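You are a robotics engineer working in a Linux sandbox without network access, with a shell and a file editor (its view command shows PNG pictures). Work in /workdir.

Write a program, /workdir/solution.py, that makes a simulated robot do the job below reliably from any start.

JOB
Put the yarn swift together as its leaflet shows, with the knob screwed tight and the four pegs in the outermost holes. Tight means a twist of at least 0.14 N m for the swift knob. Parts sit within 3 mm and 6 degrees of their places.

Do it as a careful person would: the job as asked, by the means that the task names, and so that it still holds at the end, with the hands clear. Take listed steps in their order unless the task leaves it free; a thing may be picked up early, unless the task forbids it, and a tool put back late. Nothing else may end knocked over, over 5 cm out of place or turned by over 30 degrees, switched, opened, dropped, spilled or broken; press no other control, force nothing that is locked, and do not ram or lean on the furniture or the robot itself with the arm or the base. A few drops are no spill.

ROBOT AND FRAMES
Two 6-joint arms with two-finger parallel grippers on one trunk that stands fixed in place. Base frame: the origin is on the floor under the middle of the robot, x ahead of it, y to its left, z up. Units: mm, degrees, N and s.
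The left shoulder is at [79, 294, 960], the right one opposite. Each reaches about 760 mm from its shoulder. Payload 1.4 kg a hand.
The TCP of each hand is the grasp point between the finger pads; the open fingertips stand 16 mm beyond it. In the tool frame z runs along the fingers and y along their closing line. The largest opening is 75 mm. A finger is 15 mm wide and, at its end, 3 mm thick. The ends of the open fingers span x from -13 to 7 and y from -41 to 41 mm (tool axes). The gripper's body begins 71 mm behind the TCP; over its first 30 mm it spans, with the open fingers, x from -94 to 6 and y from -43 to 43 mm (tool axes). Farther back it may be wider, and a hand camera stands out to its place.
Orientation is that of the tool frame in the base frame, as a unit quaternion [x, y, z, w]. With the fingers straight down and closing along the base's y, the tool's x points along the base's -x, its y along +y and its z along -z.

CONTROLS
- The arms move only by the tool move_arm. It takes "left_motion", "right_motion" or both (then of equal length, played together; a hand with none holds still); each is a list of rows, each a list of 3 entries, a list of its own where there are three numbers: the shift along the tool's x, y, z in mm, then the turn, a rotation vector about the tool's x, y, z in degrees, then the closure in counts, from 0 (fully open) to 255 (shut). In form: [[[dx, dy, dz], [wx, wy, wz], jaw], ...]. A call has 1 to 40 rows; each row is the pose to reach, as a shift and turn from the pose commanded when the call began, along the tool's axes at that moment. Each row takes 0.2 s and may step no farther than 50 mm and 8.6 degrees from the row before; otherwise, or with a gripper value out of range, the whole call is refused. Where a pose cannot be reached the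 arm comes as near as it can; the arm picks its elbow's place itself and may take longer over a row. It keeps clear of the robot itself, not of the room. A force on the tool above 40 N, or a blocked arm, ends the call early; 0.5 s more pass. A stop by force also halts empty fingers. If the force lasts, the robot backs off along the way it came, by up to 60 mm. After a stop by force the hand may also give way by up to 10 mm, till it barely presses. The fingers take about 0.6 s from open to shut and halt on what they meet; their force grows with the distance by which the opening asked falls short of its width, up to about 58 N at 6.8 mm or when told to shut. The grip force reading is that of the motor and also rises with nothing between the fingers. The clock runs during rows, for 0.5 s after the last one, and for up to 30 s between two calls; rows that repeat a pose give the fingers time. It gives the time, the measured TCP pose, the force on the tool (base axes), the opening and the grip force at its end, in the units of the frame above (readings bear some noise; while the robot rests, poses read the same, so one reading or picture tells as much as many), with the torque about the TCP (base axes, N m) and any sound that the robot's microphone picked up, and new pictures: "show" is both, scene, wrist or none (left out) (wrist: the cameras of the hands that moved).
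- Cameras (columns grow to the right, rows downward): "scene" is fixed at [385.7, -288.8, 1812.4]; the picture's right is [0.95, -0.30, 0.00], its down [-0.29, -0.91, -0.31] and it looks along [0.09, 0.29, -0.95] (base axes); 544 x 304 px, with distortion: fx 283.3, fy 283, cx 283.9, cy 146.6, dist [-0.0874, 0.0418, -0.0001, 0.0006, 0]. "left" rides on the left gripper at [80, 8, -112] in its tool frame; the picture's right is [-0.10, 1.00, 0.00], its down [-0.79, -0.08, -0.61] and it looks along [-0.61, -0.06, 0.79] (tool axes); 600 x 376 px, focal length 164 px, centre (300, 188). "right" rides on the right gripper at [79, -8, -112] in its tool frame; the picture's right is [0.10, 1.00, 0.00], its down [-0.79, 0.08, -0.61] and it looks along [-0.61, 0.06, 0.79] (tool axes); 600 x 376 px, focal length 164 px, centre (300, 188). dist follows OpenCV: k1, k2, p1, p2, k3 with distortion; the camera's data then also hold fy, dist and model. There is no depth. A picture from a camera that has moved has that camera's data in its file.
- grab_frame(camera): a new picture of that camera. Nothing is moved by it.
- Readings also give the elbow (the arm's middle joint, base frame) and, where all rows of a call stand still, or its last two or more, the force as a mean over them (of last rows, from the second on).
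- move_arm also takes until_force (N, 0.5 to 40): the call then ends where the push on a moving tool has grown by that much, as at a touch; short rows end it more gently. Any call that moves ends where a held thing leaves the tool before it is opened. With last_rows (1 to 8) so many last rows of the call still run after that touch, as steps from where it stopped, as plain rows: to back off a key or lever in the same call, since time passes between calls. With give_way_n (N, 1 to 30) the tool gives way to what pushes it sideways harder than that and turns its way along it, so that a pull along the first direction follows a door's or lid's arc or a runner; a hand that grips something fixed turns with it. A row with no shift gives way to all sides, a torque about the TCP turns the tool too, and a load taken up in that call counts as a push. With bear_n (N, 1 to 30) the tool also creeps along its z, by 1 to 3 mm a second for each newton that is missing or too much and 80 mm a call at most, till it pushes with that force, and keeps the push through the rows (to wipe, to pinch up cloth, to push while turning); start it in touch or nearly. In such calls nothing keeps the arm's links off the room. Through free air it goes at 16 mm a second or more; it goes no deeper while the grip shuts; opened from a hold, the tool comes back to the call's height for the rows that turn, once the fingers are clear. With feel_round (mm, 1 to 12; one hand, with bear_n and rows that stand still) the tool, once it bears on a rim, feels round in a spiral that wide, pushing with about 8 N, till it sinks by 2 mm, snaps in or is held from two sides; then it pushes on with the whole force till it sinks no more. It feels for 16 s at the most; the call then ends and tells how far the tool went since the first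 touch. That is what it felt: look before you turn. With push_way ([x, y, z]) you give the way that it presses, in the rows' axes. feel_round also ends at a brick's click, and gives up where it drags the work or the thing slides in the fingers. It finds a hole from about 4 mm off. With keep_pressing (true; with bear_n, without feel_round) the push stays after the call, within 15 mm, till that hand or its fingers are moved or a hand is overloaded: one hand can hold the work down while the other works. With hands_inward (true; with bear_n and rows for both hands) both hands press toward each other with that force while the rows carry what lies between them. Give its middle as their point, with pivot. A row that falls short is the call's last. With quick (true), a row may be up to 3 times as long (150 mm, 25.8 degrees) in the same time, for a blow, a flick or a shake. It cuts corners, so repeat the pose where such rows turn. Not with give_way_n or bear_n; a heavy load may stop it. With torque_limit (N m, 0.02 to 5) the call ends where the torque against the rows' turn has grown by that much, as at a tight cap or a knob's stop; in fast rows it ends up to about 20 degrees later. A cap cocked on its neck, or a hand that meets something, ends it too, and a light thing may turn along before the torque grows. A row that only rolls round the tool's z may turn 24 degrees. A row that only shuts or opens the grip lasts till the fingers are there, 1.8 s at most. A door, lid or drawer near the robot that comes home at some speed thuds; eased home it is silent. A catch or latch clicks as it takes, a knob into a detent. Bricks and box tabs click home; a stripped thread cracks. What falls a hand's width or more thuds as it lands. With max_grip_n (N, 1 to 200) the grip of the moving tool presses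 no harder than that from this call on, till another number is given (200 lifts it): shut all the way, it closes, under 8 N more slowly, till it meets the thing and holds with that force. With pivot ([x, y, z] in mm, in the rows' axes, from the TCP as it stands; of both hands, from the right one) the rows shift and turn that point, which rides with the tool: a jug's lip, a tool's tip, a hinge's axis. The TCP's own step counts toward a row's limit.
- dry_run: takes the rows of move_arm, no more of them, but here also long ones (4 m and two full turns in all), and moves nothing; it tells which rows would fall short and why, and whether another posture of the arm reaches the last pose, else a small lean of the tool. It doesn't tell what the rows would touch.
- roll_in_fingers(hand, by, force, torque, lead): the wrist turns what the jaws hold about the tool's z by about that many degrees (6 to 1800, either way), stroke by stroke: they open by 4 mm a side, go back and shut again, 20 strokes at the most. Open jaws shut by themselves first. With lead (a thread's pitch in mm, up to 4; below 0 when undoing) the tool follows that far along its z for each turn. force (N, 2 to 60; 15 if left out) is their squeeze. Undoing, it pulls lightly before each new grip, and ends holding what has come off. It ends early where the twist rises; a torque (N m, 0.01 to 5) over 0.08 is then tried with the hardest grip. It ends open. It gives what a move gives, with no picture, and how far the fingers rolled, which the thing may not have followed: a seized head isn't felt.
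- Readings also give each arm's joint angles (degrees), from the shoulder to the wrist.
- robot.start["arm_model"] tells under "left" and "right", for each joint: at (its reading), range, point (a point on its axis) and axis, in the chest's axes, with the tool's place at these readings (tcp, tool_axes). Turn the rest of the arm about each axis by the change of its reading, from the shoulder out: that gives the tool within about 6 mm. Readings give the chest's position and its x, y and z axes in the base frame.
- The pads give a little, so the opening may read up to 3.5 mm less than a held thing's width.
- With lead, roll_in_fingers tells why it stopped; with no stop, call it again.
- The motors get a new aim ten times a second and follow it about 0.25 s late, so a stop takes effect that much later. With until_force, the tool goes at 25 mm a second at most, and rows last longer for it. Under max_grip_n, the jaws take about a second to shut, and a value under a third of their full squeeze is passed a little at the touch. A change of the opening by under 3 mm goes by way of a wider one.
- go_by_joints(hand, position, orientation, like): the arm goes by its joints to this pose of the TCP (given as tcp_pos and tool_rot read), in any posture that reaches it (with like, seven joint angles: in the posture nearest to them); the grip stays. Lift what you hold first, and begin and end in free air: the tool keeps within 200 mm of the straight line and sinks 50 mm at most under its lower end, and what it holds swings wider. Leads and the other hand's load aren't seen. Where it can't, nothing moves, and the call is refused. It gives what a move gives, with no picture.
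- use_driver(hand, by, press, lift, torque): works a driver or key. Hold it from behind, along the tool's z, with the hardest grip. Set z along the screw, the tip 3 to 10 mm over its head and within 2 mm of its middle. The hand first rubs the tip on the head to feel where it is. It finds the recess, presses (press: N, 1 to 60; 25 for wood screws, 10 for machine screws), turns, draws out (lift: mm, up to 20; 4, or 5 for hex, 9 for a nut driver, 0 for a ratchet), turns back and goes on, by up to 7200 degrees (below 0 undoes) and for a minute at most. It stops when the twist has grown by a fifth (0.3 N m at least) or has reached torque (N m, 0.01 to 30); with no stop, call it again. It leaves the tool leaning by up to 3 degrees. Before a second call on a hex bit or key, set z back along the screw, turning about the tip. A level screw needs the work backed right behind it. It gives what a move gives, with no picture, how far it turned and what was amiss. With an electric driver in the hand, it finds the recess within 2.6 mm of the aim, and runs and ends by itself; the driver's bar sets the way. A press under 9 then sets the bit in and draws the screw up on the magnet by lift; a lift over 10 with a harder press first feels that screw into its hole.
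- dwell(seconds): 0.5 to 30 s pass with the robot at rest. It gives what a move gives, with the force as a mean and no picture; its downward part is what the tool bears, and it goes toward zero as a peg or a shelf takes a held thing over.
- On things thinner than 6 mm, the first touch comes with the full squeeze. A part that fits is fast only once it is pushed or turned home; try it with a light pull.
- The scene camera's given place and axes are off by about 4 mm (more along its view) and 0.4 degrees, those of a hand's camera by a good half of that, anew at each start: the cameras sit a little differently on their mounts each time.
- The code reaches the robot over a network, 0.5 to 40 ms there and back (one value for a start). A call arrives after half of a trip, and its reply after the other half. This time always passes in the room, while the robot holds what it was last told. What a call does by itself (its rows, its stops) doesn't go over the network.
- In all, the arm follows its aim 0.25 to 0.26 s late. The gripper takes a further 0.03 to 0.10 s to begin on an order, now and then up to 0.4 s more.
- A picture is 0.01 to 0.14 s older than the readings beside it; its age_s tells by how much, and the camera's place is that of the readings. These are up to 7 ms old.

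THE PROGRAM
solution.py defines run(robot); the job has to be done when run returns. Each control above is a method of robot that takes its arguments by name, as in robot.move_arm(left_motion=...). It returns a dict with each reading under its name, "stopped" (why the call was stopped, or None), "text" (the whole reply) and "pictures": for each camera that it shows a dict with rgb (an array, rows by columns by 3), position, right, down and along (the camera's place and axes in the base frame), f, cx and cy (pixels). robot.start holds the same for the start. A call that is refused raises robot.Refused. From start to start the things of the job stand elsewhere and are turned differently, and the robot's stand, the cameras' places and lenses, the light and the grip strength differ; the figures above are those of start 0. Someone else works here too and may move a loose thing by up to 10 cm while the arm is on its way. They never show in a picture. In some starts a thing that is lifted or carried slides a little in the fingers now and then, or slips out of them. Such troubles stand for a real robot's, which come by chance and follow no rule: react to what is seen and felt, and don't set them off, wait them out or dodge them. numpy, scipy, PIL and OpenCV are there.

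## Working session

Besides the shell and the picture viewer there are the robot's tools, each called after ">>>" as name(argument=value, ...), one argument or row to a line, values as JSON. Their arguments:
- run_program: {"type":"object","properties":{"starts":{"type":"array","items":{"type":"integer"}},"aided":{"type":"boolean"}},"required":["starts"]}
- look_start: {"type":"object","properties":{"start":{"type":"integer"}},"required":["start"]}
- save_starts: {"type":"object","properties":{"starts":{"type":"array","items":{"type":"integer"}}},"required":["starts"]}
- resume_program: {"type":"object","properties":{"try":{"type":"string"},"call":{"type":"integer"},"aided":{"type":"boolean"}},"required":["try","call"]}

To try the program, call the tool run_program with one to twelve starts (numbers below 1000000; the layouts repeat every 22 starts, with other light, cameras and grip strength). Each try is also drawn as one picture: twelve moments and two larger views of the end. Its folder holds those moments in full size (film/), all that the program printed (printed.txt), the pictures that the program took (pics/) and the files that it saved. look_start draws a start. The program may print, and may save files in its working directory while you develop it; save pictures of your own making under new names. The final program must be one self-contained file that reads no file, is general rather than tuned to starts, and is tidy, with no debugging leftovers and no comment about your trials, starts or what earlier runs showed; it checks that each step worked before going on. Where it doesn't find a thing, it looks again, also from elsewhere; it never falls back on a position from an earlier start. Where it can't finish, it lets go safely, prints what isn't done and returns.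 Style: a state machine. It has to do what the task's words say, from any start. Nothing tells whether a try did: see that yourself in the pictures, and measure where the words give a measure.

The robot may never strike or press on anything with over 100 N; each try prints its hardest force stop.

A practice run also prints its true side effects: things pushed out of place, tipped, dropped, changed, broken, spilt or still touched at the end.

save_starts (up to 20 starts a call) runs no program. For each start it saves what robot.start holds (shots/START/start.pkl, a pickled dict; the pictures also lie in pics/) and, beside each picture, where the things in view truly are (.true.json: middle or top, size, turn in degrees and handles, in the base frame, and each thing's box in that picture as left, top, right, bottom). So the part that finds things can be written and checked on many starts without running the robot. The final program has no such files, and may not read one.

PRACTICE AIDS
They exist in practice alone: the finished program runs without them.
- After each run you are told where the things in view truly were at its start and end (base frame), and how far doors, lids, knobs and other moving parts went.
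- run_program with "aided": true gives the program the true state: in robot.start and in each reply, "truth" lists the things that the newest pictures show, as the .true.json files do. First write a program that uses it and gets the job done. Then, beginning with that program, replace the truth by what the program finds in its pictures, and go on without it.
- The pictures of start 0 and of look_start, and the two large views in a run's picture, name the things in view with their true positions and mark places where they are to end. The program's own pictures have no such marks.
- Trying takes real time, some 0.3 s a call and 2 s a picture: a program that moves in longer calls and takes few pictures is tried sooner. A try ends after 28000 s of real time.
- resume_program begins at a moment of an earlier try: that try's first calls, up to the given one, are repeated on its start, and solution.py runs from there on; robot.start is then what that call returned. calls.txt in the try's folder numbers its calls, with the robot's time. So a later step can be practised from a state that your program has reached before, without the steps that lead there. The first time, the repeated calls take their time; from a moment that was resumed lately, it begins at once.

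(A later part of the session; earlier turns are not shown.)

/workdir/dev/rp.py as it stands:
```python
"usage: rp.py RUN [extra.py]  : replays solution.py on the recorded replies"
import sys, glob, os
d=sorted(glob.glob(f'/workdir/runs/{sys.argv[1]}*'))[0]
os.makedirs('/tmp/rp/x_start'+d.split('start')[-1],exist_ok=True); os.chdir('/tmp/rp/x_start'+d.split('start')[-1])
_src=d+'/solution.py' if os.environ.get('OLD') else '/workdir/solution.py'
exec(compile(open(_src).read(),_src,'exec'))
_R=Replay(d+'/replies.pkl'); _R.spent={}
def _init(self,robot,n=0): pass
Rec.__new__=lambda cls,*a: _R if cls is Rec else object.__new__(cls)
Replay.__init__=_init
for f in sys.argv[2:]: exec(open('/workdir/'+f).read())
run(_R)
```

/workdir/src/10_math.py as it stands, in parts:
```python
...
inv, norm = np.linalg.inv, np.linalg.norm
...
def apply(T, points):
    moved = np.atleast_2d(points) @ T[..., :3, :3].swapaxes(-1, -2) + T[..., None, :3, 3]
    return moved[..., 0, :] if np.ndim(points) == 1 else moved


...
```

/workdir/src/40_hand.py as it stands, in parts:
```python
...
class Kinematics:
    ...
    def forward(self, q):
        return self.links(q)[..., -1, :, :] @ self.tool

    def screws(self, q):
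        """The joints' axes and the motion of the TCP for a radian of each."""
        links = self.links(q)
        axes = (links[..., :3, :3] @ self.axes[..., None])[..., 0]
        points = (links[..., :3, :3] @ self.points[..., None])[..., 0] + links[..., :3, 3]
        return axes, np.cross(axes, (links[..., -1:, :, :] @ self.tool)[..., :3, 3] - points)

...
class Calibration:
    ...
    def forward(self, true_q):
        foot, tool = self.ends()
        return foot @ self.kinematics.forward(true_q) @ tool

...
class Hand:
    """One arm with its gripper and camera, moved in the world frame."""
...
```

View /workdir/v/s.png

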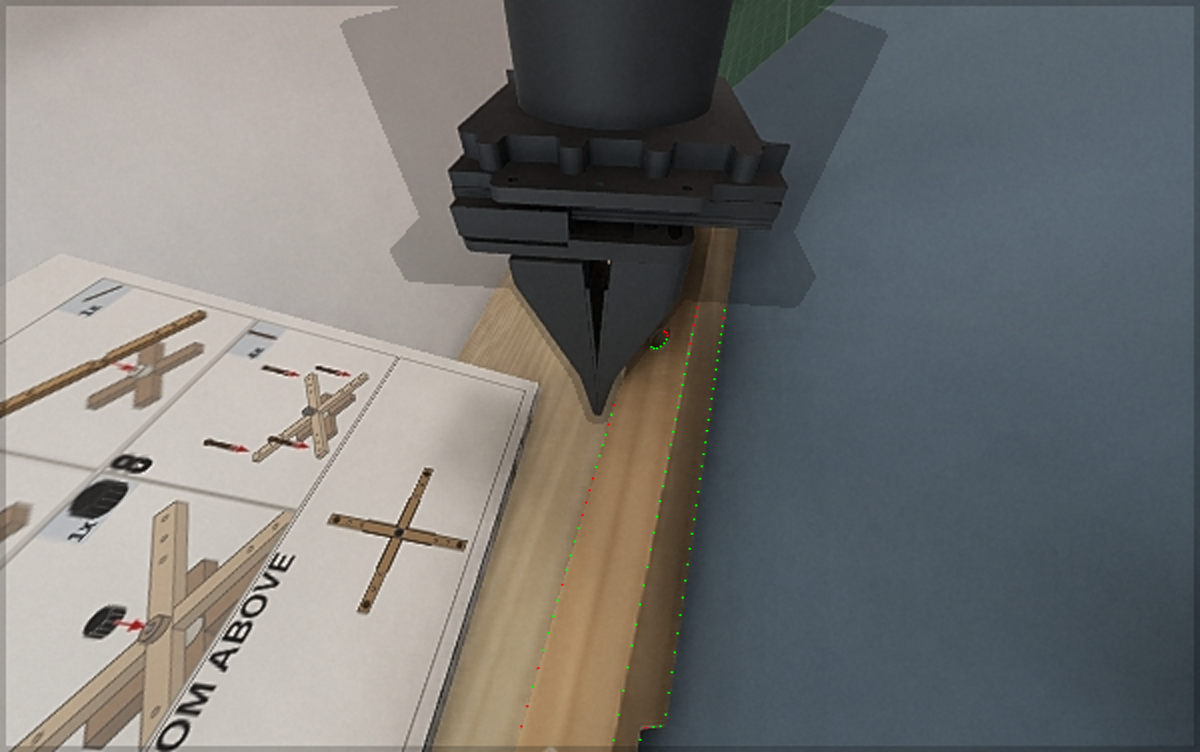

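```bash
cd /workdir && cat > dev/p_moves.py <<'E'
MOVES=[]
_f=Hand.follow
def follow(self,path,jaw=None,push=(0,0,0),**k):
    fr=sys._getframe(1)
    while fr.f_code.co_name in ('follow','trace','line','rise'): fr=fr.f_back
    d=dict(who=fr.f_code.co_name,up=fr.f_back.f_code.co_name,side=self.side,q0=self.true_q,lag0=self.lag-self.strain,path=path,kind=self.load.kind if self.load else None,
           com=apply(self.load.T,Z*9) if self.load else np.zeros(3),push=norm(push))
    d['axes'],d['mot']=self.kinematics.screws(path); d['R']=self.kinematics.forward(path)[:,:3,:3]
    _f(self,path,jaw,push,**k); d['lag']=self.lag; d['err']=self.true_q-path[-1]; MOVES.append(d)
Hand.follow=follow
import atexit; atexit.register(lambda: pickle.dump(MOVES,open('/tmp/moves_'+sys.argv[1]+'.pkl','wb')))
E
(OLD=1 python dev/rp.py 033_start1 dev/p_moves.py >/dev/null 2>&1 &  OLD=1 python dev/rp.py 033_start2 dev/p_moves.py > /dev/null 2>&1; OLD=1 python dev/rp.py 034_start2 dev/p_moves.py >/dev/null 2>&1; wait); ls -la /tmp/moves_*
cat > dev/t33.py <<'E'
import pickle, numpy as np
np.set_printoptions(suppress=True,precision=2,linewidth=200)
FR=np.array([[-.2, -1., -.45, -.35, -.38, -.33], [.25, .62, .35, .33, .48, .33]]); ST=np.array([1400,1400,1400,350,250,250.])
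def ev(runs,gain,W,com,show=False,two=True):
    E={}
    for r in runs:
        F={}
        for d in pickle.load(open(f'/tmp/moves_{r}.pkl','rb')):
            if d['push'] or d['who'] not in ('travel','hover','pick','approach','let_go') or d['up']=='bed': continue
            w=W.get(d['kind'],0); f=F.setdefault((d['side'],two and w>.5),FR.copy())
            arm=d['R']@d['com']*com
            sags=w*(d['mot']+np.cross(d['axes'],arm[:,None]))[...,2]/ST
            h=np.clip(d['lag0']-sags[0],f[0]-.4,f[1]+.4)
            for step in np.diff(np.vstack([d['q0'],d['path']]),axis=0):
                ch=np.where(step>0,f[1],f[0])-h; h=h+ch*np.minimum(abs(step)/np.where(ch*step>0,.3,1.),1)
            res=d['lag']-(h+sags[-1]); share=np.clip((h-f[0])/(f[1]-f[0]),0,1)
            f+=gain*res*np.array([1-share,share]); f[1]=np.maximum(f[1],f[0]+.2)
            e=np.radians(res)@d['mot'][-1]
            if d['who'] in('hover','pick'): E.setdefault('heavy' if w>.5 else 'light',[]).append(e)
        if show: print(r,*[f'\n {k} {v[0]} {v[1]}' for k,v in F.items()])
    print(gain,W.get('lower'),com,two,{k:(len(v),np.sqrt(np.mean(np.square(v),0))) for k,v in E.items()})
runs=['033_start1','033_start2','034_start2']
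for W in (dict(foot=.9,spacer=.25,lower=1.4,upper=1.4),dict(foot=1.1,spacer=.25,lower=1.7,upper=1.7),dict(foot=1.3,spacer=.25,lower=2.1,upper=2.1)):
    for com in (0,1): ev(runs,0,W,com)
W=dict(foot=1.1,spacer=.25,lower=1.7,upper=1.7)
for g in (.15,.3,.5,.7): ev(runs,g,W,1); ev(runs,g,W,1,two=False)
ev(runs,.2,W,1,True)
E
python dev/t33.py
```

```text
-rw-r--r-- 1 agent agent 1201730 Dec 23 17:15 /tmp/moves_033_start1.pkl
-rw-r--r-- 1 agent agent  285121 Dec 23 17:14 /tmp/moves_033_start2.pkl
-rw-r--r-- 1 agent agent  280557 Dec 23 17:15 /tmp/moves_034_start2.pkl
0 1.4 0 True {'light': (61, array([0.84, 0.68, 2.21])), 'heavy': (22, array([2.09, 1.93, 1.84]))}
0 1.4 1 True {'light': (61, array([0.84, 0.68, 2.21])), 'heavy': (22, array([1.71, 1.42, 1.56]))}
0 1.7 0 True {'light': (61, array([0.84, 0.68, 2.21])), 'heavy': (22, array([1.77, 1.72, 1.6 ]))}
0 1.7 1 True {'light': (61, array([0.84, 0.68, 2.21])), 'heavy': (22, array([1.32, 1.2 , 1.47]))}
0 2.1 0 True {'light': (61, array([0.84, 0.68, 2.21])), 'heavy': (22, array([1.4 , 1.47, 1.67]))}
0 2.1 1 True {'light': (61, array([0.84, 0.68, 2.21])), 'heavy': (22, array([0.9 , 1.03, 1.86]))}
0.15 1.7 1 True {'light': (61, array([0.82, 0.68, 2.08])), 'heavy': (22, array([1.01, 1.01, 1.38]))}
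0.15 1.7 1 False {'light': (61, array([0.81, 0.68, 2.09])), 'heavy': (22, array([1.02, 0.99, 1.34]))}
0.3 1.7 1 True {'light': (61, array([0.91, 0.7 , 2.2 ])), 'heavy': (22, array([0.88, 0.93, 1.42]))}
0.3 1.7 1 False {'light': (61, array([0.91, 0.7 , 2.21])), 'heavy': (22, array([0.88, 0.89, 1.4 ]))}
0.5 1.7 1 True {'light': (61, array([1.07, 0.73, 2.41])), 'heavy': (22, array([0.82, 0.92, 1.52]))}
0.5 1.7 1 False {'light': (61, array([1.09, 0.72, 2.42])), 'heavy': (22, array([0.82, 0.89, 1.49]))}
0.7 1.7 1 True {'light': (61, array([1.2 , 0.75, 2.61])), 'heavy': (22, array([0.89, 0.96, 1.64]))}
0.7 1.7 1 False {'light': (61, array([1.22, 0.74, 2.63])), 'heavy': (22, array([0.92, 0.94, 1.61]))}
033_start1 
 ('left', False) [-0.25 -0.74 -0.66 -0.47 -0.39 -0.36] [0.19 0.66 0.31 0.43 0.39 0.34] 
 ('right', False) [-0.3  -1.49 -0.77 -0.55 -0.44 -0.39] [ 0.2   0.65  0.68  0.79  0.2  -0.08] 
 ('right', True) [-0.16 -1.09 -0.19 -0.76 -0.35 -0.3 ] [0.28 0.74 0.46 0.19 0.47 0.25]
033_start2 
 ('left', False) [-0.15 -0.8  -0.79 -0.37 -0.42 -0.28] [0.22 0.79 0.41 0.52 0.44 0.36] 
 ('right', False) [-0.31 -1.05 -0.39 -0.25 -0.25 -0.24] [0.25 0.87 0.3  0.27 0.43 0.34] 
 ('right', True) [-0.26 -1.2  -0.21 -0.58 -0.7  -0.21] [0.22 0.61 0.5  0.04 0.35 0.35]
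034_start2 
 ('right', False) [-0.42 -0.89 -0.16 -0.39 -0.54 -0.33] [0.25 0.74 0.37 0.2  0.31 0.37] 
 ('right', True) [-0.21 -1.01 -0.46 -0.89 -0.52 -0.29] [0.28 0.65 0.4  0.19 0.45 0.39]
0.2 1.7 1 True {'light': (61, array([0.85, 0.69, 2.12])), 'heavy': (22, array([0.95, 0.97, 1.39]))}
```

```bash
cd /workdir && ls && wc -l src/*.py && cat dev/mk && cat src/10_math.py src/20_shapes.py
```

```text
dev
pics
runs
shots
solution.py
src
start0
v
  123 src/10_math.py
  177 src/20_shapes.py
  215 src/30_vision.py
  341 src/40_hand.py
  180 src/50_bench.py
  228 src/60_find.py
  332 src/70_skills.py
  224 src/80_job.py
 1820 total
#!/bin/bash
cd /workdir; cat src/*.py "$@" > solution.py
"""Puts a yarn swift together as its leaflet shows.

The joints are soft and their readings lie, so all places are measured with the hand cameras:
each picture is matched against the edges of the known parts, which corrects both the places of
the parts and an error model of the arm. Units are mm and degrees; poses are 4 x 4 matrices in a
world frame that is tied to the parts board.
"""
import collections
import copy
import itertools

import cv2
import numpy as np
from scipy.spatial.transform import Rotation

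X, Y, Z = np.eye(3)
inv, norm = np.linalg.inv, np.linalg.norm


class Trouble(Exception):
    """A step did not work out."""


class Stopped(Trouble):
    """The robot ended a move early."""


# ---------------------------------------------------------------------------------------- poses

def unit(v):
    return v / (norm(v, axis=-1, keepdims=True) + 1e-12)


def rot(v):
    """Rotation matrices of rotation vectors."""
    v = np.asarray(v, float)
    return Rotation.from_rotvec(v.reshape(-1, 3), degrees=True).as_matrix().reshape(v.shape + (3,))


def spin(axis, angle):
    return rot(np.multiply.outer(angle, axis))


def pose(R=np.eye(3), p=(0, 0, 0)):
    T = np.zeros(np.broadcast_shapes(np.shape(R)[:-2], np.shape(p)[:-1]) + (4, 4))
    T[..., :3, :3], T[..., :3, 3], T[..., 3, 3] = R, p, 1
    return T


def shift(p):
    return pose(p=p)


def twist(x):
    """The pose of a shift and a rotation vector."""
    x = np.asarray(x, float)
    return pose(rot(x[..., 3:]), x[..., :3])


def untwist(T):
    return np.concatenate([T[..., :3, 3], Rotation.from_matrix(T[..., :3, :3]).as_rotvec(degrees=True)], -1)


def about(point, R):
    """The motion that turns by R round a point."""
    return shift(point) @ pose(R) @ shift(-np.asarray(point))


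def apply(T, points):
    moved = np.atleast_2d(points) @ T[..., :3, :3].swapaxes(-1, -2) + T[..., None, :3, 3]
    return moved[..., 0, :] if np.ndim(points) == 1 else moved


def frame(axes, origin):
    return pose(Rotation.from_matrix(np.transpose(axes)).as_matrix(), origin)


def between(A, B, shares):
    """Poses on the straight way from A to B."""
    return A @ twist(np.multiply.outer(shares, untwist(inv(A) @ B)))


def above(T, height):
    return shift(np.multiply.outer(height, Z)) @ T


def eased(length, speed):
    """Shares of a way, one a row, that begin and end slowly."""
    n = int(length / speed * 1.5) + 2
    return .5 - .5 * np.cos(np.pi * np.arange(1, n + 1) / n)


def bearing(v):
    return np.degrees(np.arctan2(v[..., 1], v[..., 0]))


def wrap(angle, period=360):
    return (angle + period / 2) % period - period / 2


def lean(T):
    return np.degrees(np.arccos(np.clip(T[2, 2], -1, 1)))


def upright(T):
    """The pose T without its lean."""
    return pose(spin(Z, bearing(T[:3, 0])), T[:3, 3])


def aim(heading, pitch, roll=0.):
    """Tool axes with the fingers down, then leant toward the heading by pitch, and sideways by roll."""
    return spin(Z, heading) @ spin(-Y, pitch) @ np.diag([-1., 1., -1.]) @ spin(X, roll)


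def grid(*axes):
    return np.array(list(itertools.product(*axes)), float)


def root(cov):
    values, vectors = np.linalg.eigh(cov)
    return vectors * np.sqrt(np.maximum(values, 0))


# ---------------------------------------------------------------------------------------- parts

TABLE_TOP, BOARD_TOP = 740., 749.
BOARD_HALF = np.array([400.1, 149.8])
BOLT_TIP = 82.
PIN = 16.
OUTER_HOLE = 200.
WEIGHTS = dict(foot=.9, spacer=.25, lower=1.4, upper=1.4)

UNKNOWN, BLUE, BIRCH, BEECH, WALNUT, NYLON, BLACK, STEEL, HOLE = range(9)
COLOURS = np.array([[128, 128, 128], [105, 128, 142], [190, 168, 122], [180, 142, 90], [125, 85, 62],
                    [215, 212, 200], [50, 50, 52], [128, 128, 128], [60, 40, 22]], float)


class Shape:
    """Boxes and upright cylinders, with the edges that a camera sees of them."""

    def __init__(self, length, width, height):
        self.length, self.width, self.height = length, width, height
        self.boxes, self.rounds, self.holes, self.edges = [], [], [], []

    @staticmethod
    def segment(a, b, step=4.):
        a, b = np.array(a, float), np.array(b, float)
        n = max(3, round(norm(b - a) / step))
        return a + np.outer(np.arange(n) + .5, b - a) / n, np.tile((b - a) / n, (n, 1))

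    def ring(self, x, z, radius, n):
        out = spin(Z, np.arange(n) * 360 / n)
        self.edges.append((out[:, :, 0] * radius + (x, 0, z), out[:, :, 1] * 2 * np.pi * radius / n))

    def prism(self, outline, half):
        for (x0, z0), (x1, z1) in zip(outline, outline[1:] + outline[:1]):
            self.edges += [self.segment((x0, y, z0), (x1, y, z1)) for y in (-half, half)]
            self.edges.append(self.segment((x0, -half, z0), (x0, half, z0)))

    def hole(self, x, z, radius):
        self.holes.append((x, z, radius))
        self.ring(x, z, radius, 14)

    def round(self, radius, low, high, material, rims=()):
        self.rounds.append((radius, low, high, material))
        for z in rims:
            self.ring(0, z, radius, 28)

    def outline(self, eye):
        """Points and tangents of all edges, with the flanks of the cylinders as seen from the eye."""
        edges = list(self.edges)
        for radius, low, high, _ in self.rounds:
            half = np.degrees(np.arccos(radius / max(norm(eye[:2]), radius)))
            for foot in spin(Z, bearing(eye) + np.array([-half, half]))[:, :, 0] * radius:
                edges.append(self.segment(foot + Z * low, foot + Z * high, 3.))
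        return np.vstack([p for p, _ in edges]), np.vstack([t for _, t in edges])

    def cast(self, eye, rays):
        """For each ray: how far it goes, the material that it meets and whether that faces up."""
        depth, material, top = np.full(len(rays), np.inf), np.zeros(len(rays), int), np.zeros(len(rays), bool)
        with np.errstate(all='ignore'):
            spans = []
            for low, high, stuff in self.boxes:
                a, b = (low - eye) / rays, (high - eye) / rays
                near = np.minimum(a, b)
                spans.append((near.max(1), np.maximum(a, b).min(1), near[:, 2], stuff))
            square, middle = (rays[:, :2] ** 2).sum(1), -rays[:, :2] @ eye[:2]
            for radius, low, high, stuff in self.rounds:
                half = np.sqrt(middle ** 2 - square * (eye[:2] @ eye[:2] - radius ** 2))
                a, b = (low - eye[2]) / rays[:, 2], (high - eye[2]) / rays[:, 2]
                cap = np.minimum(a, b)
                spans.append((np.maximum((middle - half) / square, cap),
                              np.minimum((middle + half) / square, np.maximum(a, b)), cap, stuff))
            for enter, leave, cap, stuff in spans:
                hit = (enter < leave) & (enter > 0) & (enter < depth)
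                depth[hit], material[hit], top[hit] = enter[hit], stuff, (enter == cap)[hit]
            met = eye + rays * depth[:, None]
            for x, z, radius in self.holes:
                through = eye + rays * ((z - eye[2]) / rays[:, 2:])
                material[top & (abs(met[:, 2] - z) < 1.5) & (np.hypot(through[:, 0] - x, through[:, 1]) < radius)] = HOLE
        return depth, material, top

    def distance(self, points):
        gaps = [abs(points - np.add(low, high) / 2) - np.subtract(high, low) / 2 for low, high, _ in self.boxes]
        gaps += [np.stack([norm(points[..., :2], axis=-1) - radius,
                           abs(points[..., 2] - (low + high) / 2) - (high - low) / 2], -1)
                 for radius, low, high, _ in self.rounds]
        return np.min([norm(np.maximum(g, 0), axis=-1) + np.minimum(g.max(-1), 0) for g in gaps], 0)

    def hull(self):
        """Points that stand for the shape when it is carried past other things."""
        half = self.width / 2
        if self.boxes:
            return grid(np.linspace(-.5, .5, self.length // 14) * self.length, (-half, half), (0, self.height))
        around = spin(Z, np.arange(0, 360, 60))[:, :, 0] * half
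        return np.vstack([around + Z * z for z in np.linspace(0, self.height, 2 + self.height // 25)])


def notched_bar(length, width, height, notch, notch_up, material, holes):
    shape = Shape(length, width, height)
    end, side, gap, low, high, middle = length / 2 - .1, width / 2 - .1, notch / 2 + .1, .85, height - .3, height / 2
    whole, cut = (low, high) if notch_up else (high, low)
    shape.prism([(-end, whole), (end, whole), (end, cut), (gap, cut), (gap, middle), (-gap, middle), (-gap, cut),
                 (-end, cut)], side)
    shape.boxes += [((-end, -side, low), (-gap, side, high), material), ((gap, -side, low), (end, side, high), material),
                    ((-gap - 1, -side, min(whole, middle)), (gap + 1, side, max(whole, middle)), material)]
    for x, radius in holes:
        shape.hole(x, middle if notch_up and x == 0 else high, radius)
    return shape


def disc(radius, height, below, above, bore, material):
    """A short cylinder whose rounded rims show `below` and `above` mm inside its faces."""
    shape = Shape(2 * radius, 2 * radius, height)
    shape.round(radius, below, height - above, material, (below, height - above))
    if bore:
        shape.hole(0, height, bore)
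    return shape


def make_shapes():
    holes = [(0, 4.1)] + [(x * side, 3.85) for x in (120, 160, OUTER_HOLE) for side in (-1, 1)]
    base = notched_bar(220, 36, 20, 36.7, True, WALNUT, [])
    base.round(3.3, 10, BOLT_TIP, STEEL)
    peg = Shape(13.7, 13.7, 126)
    peg.round(3.8, 0, PIN, WALNUT)
    peg.round(6.85, PIN, 110, WALNUT, (PIN,))
    peg.round(8.5, 115, 121, WALNUT)
    rack = Shape(200, 32, 20)
    rack.prism([(-100.2, 0), (100.2, 0), (100.2, 20.1), (-100.2, 20.1)], 16.1)
    rack.boxes.append(((-100.2, -16.1, 0), (100.2, 16.1, 20.1), BIRCH))
    board = Shape(800, 300, 0)
    corners = np.c_[BOARD_HALF * [(-1, -1), (1, -1), (1, 1), (-1, 1)], np.zeros(4)]
    board.edges += [Shape.segment(a, b, 6.) for a, b in zip(corners, np.roll(corners, 1, 0))]
    board.boxes += [(corners[0] - Z * .2, corners[2], BLUE), (corners[0] - Z * 9, corners[2] - Z * .2, BIRCH),
                    (corners[0] - (16, 16, 12), corners[2] + (16, 16, -9), BIRCH)]
    return dict(board=board, rack=rack, base=base, peg=peg,
                foot=notched_bar(220, 36, 20, 36.7, False, WALNUT, [(0, 4.4)]),
                lower=notched_bar(440, 30, 18, 30.6, True, BEECH, holes),
                upper=notched_bar(440, 30, 18, 30.6, False, BEECH, holes),
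                spacer=disc(18., 22, 1.46, .35, 4.1, NYLON),
                washer=disc(13.85, 12, 1., .3, 4.25, WALNUT),
                knob=disc(15.2, 20, 1., 2.2, 0, BLACK))


SHAPES = make_shapes()


class Node:
    """A pose relative to a parent, with its uncertainty and the correction of a fit under way."""

    def __init__(self, T, parent=None, sigma=0., kind=None):
        self.T, self.parent, self.kind = T, parent, kind
        self.cov = np.diag(np.square(sigma) * np.ones(6))
        self.fix = np.zeros(6)

    @property
    def shape(self):
        return SHAPES[self.kind]

    def world(self):
        local = self.T @ twist(self.fix) if self.fix.any() else self.T
        return local if self.parent is None else self.parent.world() @ local

    def lineage(self):
        return [self] + (self.parent.lineage() if self.parent else [])

    def doubt(self, sigma, axes=None):
        """Add uncertainty, given in the node's own axes or in those of a world pose."""
        T = np.eye(4) if axes is None else inv(self.world()) @ axes
        R = T[:3, :3]
        spread = np.block([[R, np.radians(np.cross(T[:3, 3], R.T).T)], [np.zeros((3, 3)), R]]) * sigma
        self.cov = self.cov + spread @ spread.T

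    def put(self, T, parent, sigma):
        """Place the node at the world pose T, to ride on the parent from now on."""
        self.T, self.parent = T if parent is None else inv(parent.world()) @ T, parent
        self.cov = np.diag(np.square(sigma) * np.ones(6))
```

```bash
cd /workdir && cat src/30_vision.py
```

```text
# --------------------------------------------------------------------------------------- vision

TINTS = np.array([[1 / 3, 1 / 3, 1 / 3], [1, 0, -1], [-.5, 1, -.5]], np.float32).T
SCATTER = np.vstack([np.zeros(6), np.random.default_rng(0).normal(size=(1500, 6))])


def tints(rgb):
    """Log brightness and two log colour ratios; their differences don't depend on the light."""
    return np.log(np.maximum(rgb, 0) + 6) @ TINTS


def sample(image, uv):
    return cv2.remap(image, uv.astype(np.float32), None, cv2.INTER_CUBIC, borderMode=cv2.BORDER_REPLICATE)


def select(edges, which):
    return {key: value[which] for key, value in edges.items()}


class View:
    """One picture, taken from the pose of a node."""

    def __init__(self, picture, node):
        self.node, self.f, self.centre = node, picture['f'], np.array([picture['cx'] - .5, picture['cy'] - .5])
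        rgb = picture['rgb']
        if picture.get('dist') is not None:
            lens, plain = (np.array([[self.f, 0, self.centre[0]], [0, f, self.centre[1]], [0, 0, 1]])
                           for f in (picture.get('fy', self.f), self.f))
            rgb = cv2.undistort(rgb, lens, np.array(picture['dist'], float), None, plain)
        self.rgb = rgb.astype(np.float32)
        self.soft = cv2.GaussianBlur(self.rgb, (0, 0), .7)
        self.slopes, self.hidden = {}, np.ones(rgb.shape[:2], np.uint8)
        self.hidden[3:-3, 3:-3] = 0

    def project(self, points):
        seen = apply(inv(self.node.world()), points)
        return seen[..., :2] / np.maximum(seen[..., 2:], 1.) * self.f + self.centre, seen

    def pixels(self, uv):
        rows, columns = self.hidden.shape
        return (uv[..., 1] + .5).clip(0, rows - 1).astype(int), (uv[..., 0] + .5).clip(0, columns - 1).astype(int)

    def shows(self, uv, hulls=()):
        """Whether these pixels are neither left out nor behind one of the hulls."""
        hidden = self.hidden.copy()
        for points in hulls:
            self.hide(points, hidden)
        return hidden[self.pixels(uv)] == 0

    def hide(self, points, mask=None):
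        """Leave out what lies behind the convex hull of these points."""
        uv, seen = self.project(points)
        if (seen[:, 2] > 1).any():
            hull = cv2.convexHull(np.round(uv[seen[:, 2] > 1].clip(-9000, 9000)).astype(np.int32))
            cv2.polylines(cv2.fillConvexPoly(self.hidden if mask is None else mask, hull, 1), [hull], True, 1, 3)

    def cast(self, things, uv):
        camera = self.node.world()
        rays = unit(np.c_[(uv - self.centre) / self.f, np.ones(len(uv))] @ camera[:3, :3].T)
        depth, material, top = np.full(len(uv), np.inf), np.zeros(len(uv), int), np.ones(len(uv), bool)
        for thing in things:
            into = inv(thing.world())
            d, m, t = thing.shape.cast(apply(into, camera[:3, 3]), rays @ into[:3, :3].T)
            hit = d < depth
            depth[hit], material[hit], top[hit] = d[hit], m[hit], t[hit]
        return depth, material, top

    def facing(self, points, tangents):
        """Pixels of edge points, the normals there and the length that each stands for."""
        uv, seen = self.project(points)
        along = (self.project(points + tangents * .01)[0] - uv) * 100
        return uv, unit(along[:, ::-1] * (-1, 1)), norm(along, axis=1) * (seen[:, 2] > 25)

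    def edges(self, things, of=None):
        """The edges that the picture should show, with the change of tint expected across each."""
        eye, parts = self.node.world()[:3, 3], []
        for index, thing in enumerate(things):
            if of is None or thing in of:
                T = thing.world()
                points, tangents = thing.shape.outline(apply(inv(T), eye))
                parts.append((apply(T, points), tangents @ T[:3, :3].T, np.full(len(points), index)))
        points, tangents, owner = (np.concatenate(column) for column in zip(*parts))
        uv, normal, span = self.facing(points, tangents)
        e = dict(point=points, uv=uv, normal=normal, owner=owner, weight=np.minimum(span / 4, 1))
        e = select(e, (span > 0) & self.shows(uv))
        e = select(e, self.cast(things, e['uv'])[0] > norm(e['point'] - eye, axis=1) - 1.)
        beside = e['uv'] + np.multiply.outer([-.8, .8, -2.2, 2.2], e['normal'])
        material, top = (a.reshape(4, -1) for a in self.cast(things, beside.reshape(-1, 2))[1:])
        tint = np.log(COLOURS[material] * np.where(top | (material == HOLE), 1, .75)[..., None]) @ TINTS
        e['expect'] = (tint[1] - tint[0]) * ~np.isin(material[:2], (UNKNOWN, STEEL)).any(0)[:, None]
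        alone = ((material[:2] == material[2:]) & (top[:2] == top[2:])).all(0)
        e['weight'] *= np.where(alone, 1, .25) * np.where(material[0] != material[1], 1, .25 * (top[0] != top[1]))
        return select(e, e['weight'] > 0)

    def measure(self, e, reach):
        """Offsets and scores of the three likeliest edges within reach of each expected one."""
        steps = np.arange(-reach - 2, reach + 2.01, .5)
        uv = e['uv'][:, None] + steps[:, None] * e['normal'][:, None]
        along = e['normal'][:, None, ::-1] * (-1, 1)
        profile = sum(sample(self.soft, uv + k * along) for k in (-1, 0, 1)) / 3
        slope = norm(profile[:, 2:] - profile[:, :-2], axis=2)
        before, here, after = slope[:, 2:-4], slope[:, 3:-3], slope[:, 4:-2]
        tint = tints(profile)
        change = tint[:, 8:] - tint[:, :-8]
        size, wanted = norm(change, axis=2), norm(e['expect'], axis=1)[:, None]
        alike = np.einsum('nsk,nk->ns', unit(change), unit(e['expect']))
        score = np.where(wanted > 0, np.clip(2 * alike - .6, 0, 1) * np.minimum(size / np.maximum(.6 * wanted, .15), 1),
                         np.minimum(2 * size, .6))
        score *= (here >= before) * (here > after) * np.clip((here - 2) / 6, 0, 1)
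        score *= self.shows(uv[:, 2:-6]) * self.shows(uv[:, 6:-2])
        score *= np.sqrt(here / (cv2.dilate(here, np.ones((1, 11))) + 1e-6))
        offset = steps[4:-4] + np.clip(.25 * (before - after) / np.minimum(before - 2 * here + after, -1e-6), -.5, .5)
        best = np.argsort(-score, axis=1)[:, :3]
        return np.take_along_axis(offset, best, 1), np.take_along_axis(score, best, 1)

    def agreement(self, e, points, blur):
        """How much of the edges e the picture bears out at each of several sets of points."""
        if blur not in self.slopes:
            tint = cv2.GaussianBlur(tints(self.rgb), (0, 0), blur)
            self.slopes[blur] = np.dstack([cv2.Sobel(tint, -1, 1, 0), cv2.Sobel(tint, -1, 0, 1)]) * blur * .47
            self.slopes[blur][self.hidden > 0] = 0
        probe = unit(e['expect']) / np.maximum(norm(e['expect'], axis=1), .3)[:, None]
        probe = np.hstack([probe * e['normal'][:, :1], probe * e['normal'][:, 1:]])
        found = np.einsum('knc,nc->kn', self.slopes[blur][self.pixels(self.project(points)[0])], probe)
        return np.tanh(found) @ e['weight']


def align(views, things, node):
    """Search the node's uncertainty coarsely for the pose that suits the pictures best."""
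    carries_camera = node in views[0].node.lineage()
    moved = [thing for thing in things if (node in thing.lineage()) != carries_camera]
    spread, unspread = root(node.cov), np.linalg.pinv(node.cov, 1e-9)
    for scale, blur in ((1.3, 3.), (.5, 2.), (.2, 1.3)):
        edges = [view.edges(things, moved) for view in views]
        edges = [select(e, e['weight'] * norm(e['expect'], axis=1) > .05) for e in edges]
        count = sum(len(e['uv']) for e in edges)
        if count < 6:
            return
        edges = [select(e, slice(None, None, 1 + count // 300)) for e in edges]
        fixes = node.fix + scale * SCATTER @ spread.T
        now = node.world()
        motions = now @ inv(twist(node.fix)) @ twist(fixes) @ inv(now)
        score = sum(view.agreement(e, apply(inv(motions) if carries_camera else motions, e['point']), blur)
                    for view, e in zip(views, edges) if len(e['uv'])) / sum(e['weight'].sum() for e in edges)
        node.fix = fixes[np.argmax(score - .003 * ((fixes @ unspread) * fixes).sum(1))]


class Fit:
    """The corrections of all uncertain nodes, or only of some, that lay the things' edges on those seen."""

    def __init__(self, views, things, reaches=(5, 3, 2), *only):
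        self.views, self.things, self.only = views, things, only or None
        lineages = (item.lineage() for item in things + [view.node for view in views])
        self.nodes = [node for node in only or dict.fromkeys(itertools.chain(*lineages)) if node.cov.any()]
        self.roots = [root(node.cov) for node in self.nodes]
        self.x = np.concatenate([np.linalg.pinv(r, 1e-5) @ node.fix for r, node in zip(self.roots, self.nodes)])
        self.information = np.eye(len(self.x))
        self.seen, self.matched = np.zeros((2, len(things)))
        for reach in reaches:
            self.improve(reach)
        for node in self.nodes:
            node.fix = np.zeros(6)

    def rates(self, view, e):
        """How far each edge moves across itself in the picture, for each unknown."""
        seen = view.project(e['point'])[1]
        pull = np.c_[e['normal'], -(e['normal'] * seen[:, :2]).sum(1) / seen[:, 2]] * view.f / seen[:, 2:]
        pull = pull @ view.node.world()[:3, :3].T
        columns = []
        for node, spread in zip(self.nodes, self.roots):
            T = node.world()
            sign = np.array([node in t.lineage() for t in self.things], float)[e['owner']] - (node in view.node.lineage())
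            moment = np.radians(np.cross(e['point'] - T[:3, 3], pull))
            columns.append(np.c_[pull @ T[:3, :3], moment @ T[:3, :3]] @ spread * sign[:, None])
        return np.hstack(columns)

    def improve(self, reach):
        found = [(view, view.edges(self.things, self.only)) for view in self.views]
        found = [(self.rates(view, e), *view.measure(e, reach), e['weight'], e['owner'])
                 for view, e in found if len(e['uv'])]
        if not found:
            return
        rates, offsets, scores, weight, owner = (np.concatenate(column) for column in zip(*found))
        step, rows = np.zeros(len(self.x)), np.arange(len(rates))
        for width in np.geomspace(reach * .8, max(.5, reach * .2), 7):
            trust = scores / (1 + ((offsets - (rates @ step)[:, None]) / width) ** 2) ** 2
            chosen = rows, trust.argmax(1)
            gain = trust[chosen] * weight / max(width, .7) ** 2
            self.information = rates.T @ (rates * gain[:, None]) + np.eye(len(step))
            step = np.linalg.solve(self.information, rates.T @ (gain * offsets[chosen]) - self.x)
        self.x += step
        for node, spread, x in zip(self.nodes, self.roots, self.x.reshape(-1, 6)):
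            node.fix = spread @ x
        good = (abs(offsets[chosen] - rates @ step) < 1) & (scores[chosen] > .25)
        self.seen, self.matched = (np.bincount(owner, w, len(self.things)) for w in (weight, weight * good))

    def shown(self, *things):
        """How much edge of these things the pictures should show, in pieces of four pixels."""
        return sum(self.seen[self.things.index(thing)] for thing in things)

    def match(self, *things):
        """The share of that edge which was found."""
        return sum(self.matched[self.things.index(thing)] for thing in things) / (self.shown(*things) + 1e-6)

    def corrected(self, node):
        i = self.nodes.index(node)
        return node.T @ twist(self.roots[i] @ self.x[6 * i:6 * i + 6])

    def keep(self):
        cov = inv(self.information)
        for i, (node, spread) in enumerate(zip(self.nodes, self.roots)):
            node.T = self.corrected(node)
            node.cov = spread @ cov[6 * i:6 * i + 6, 6 * i:6 * i + 6] @ spread.T
```

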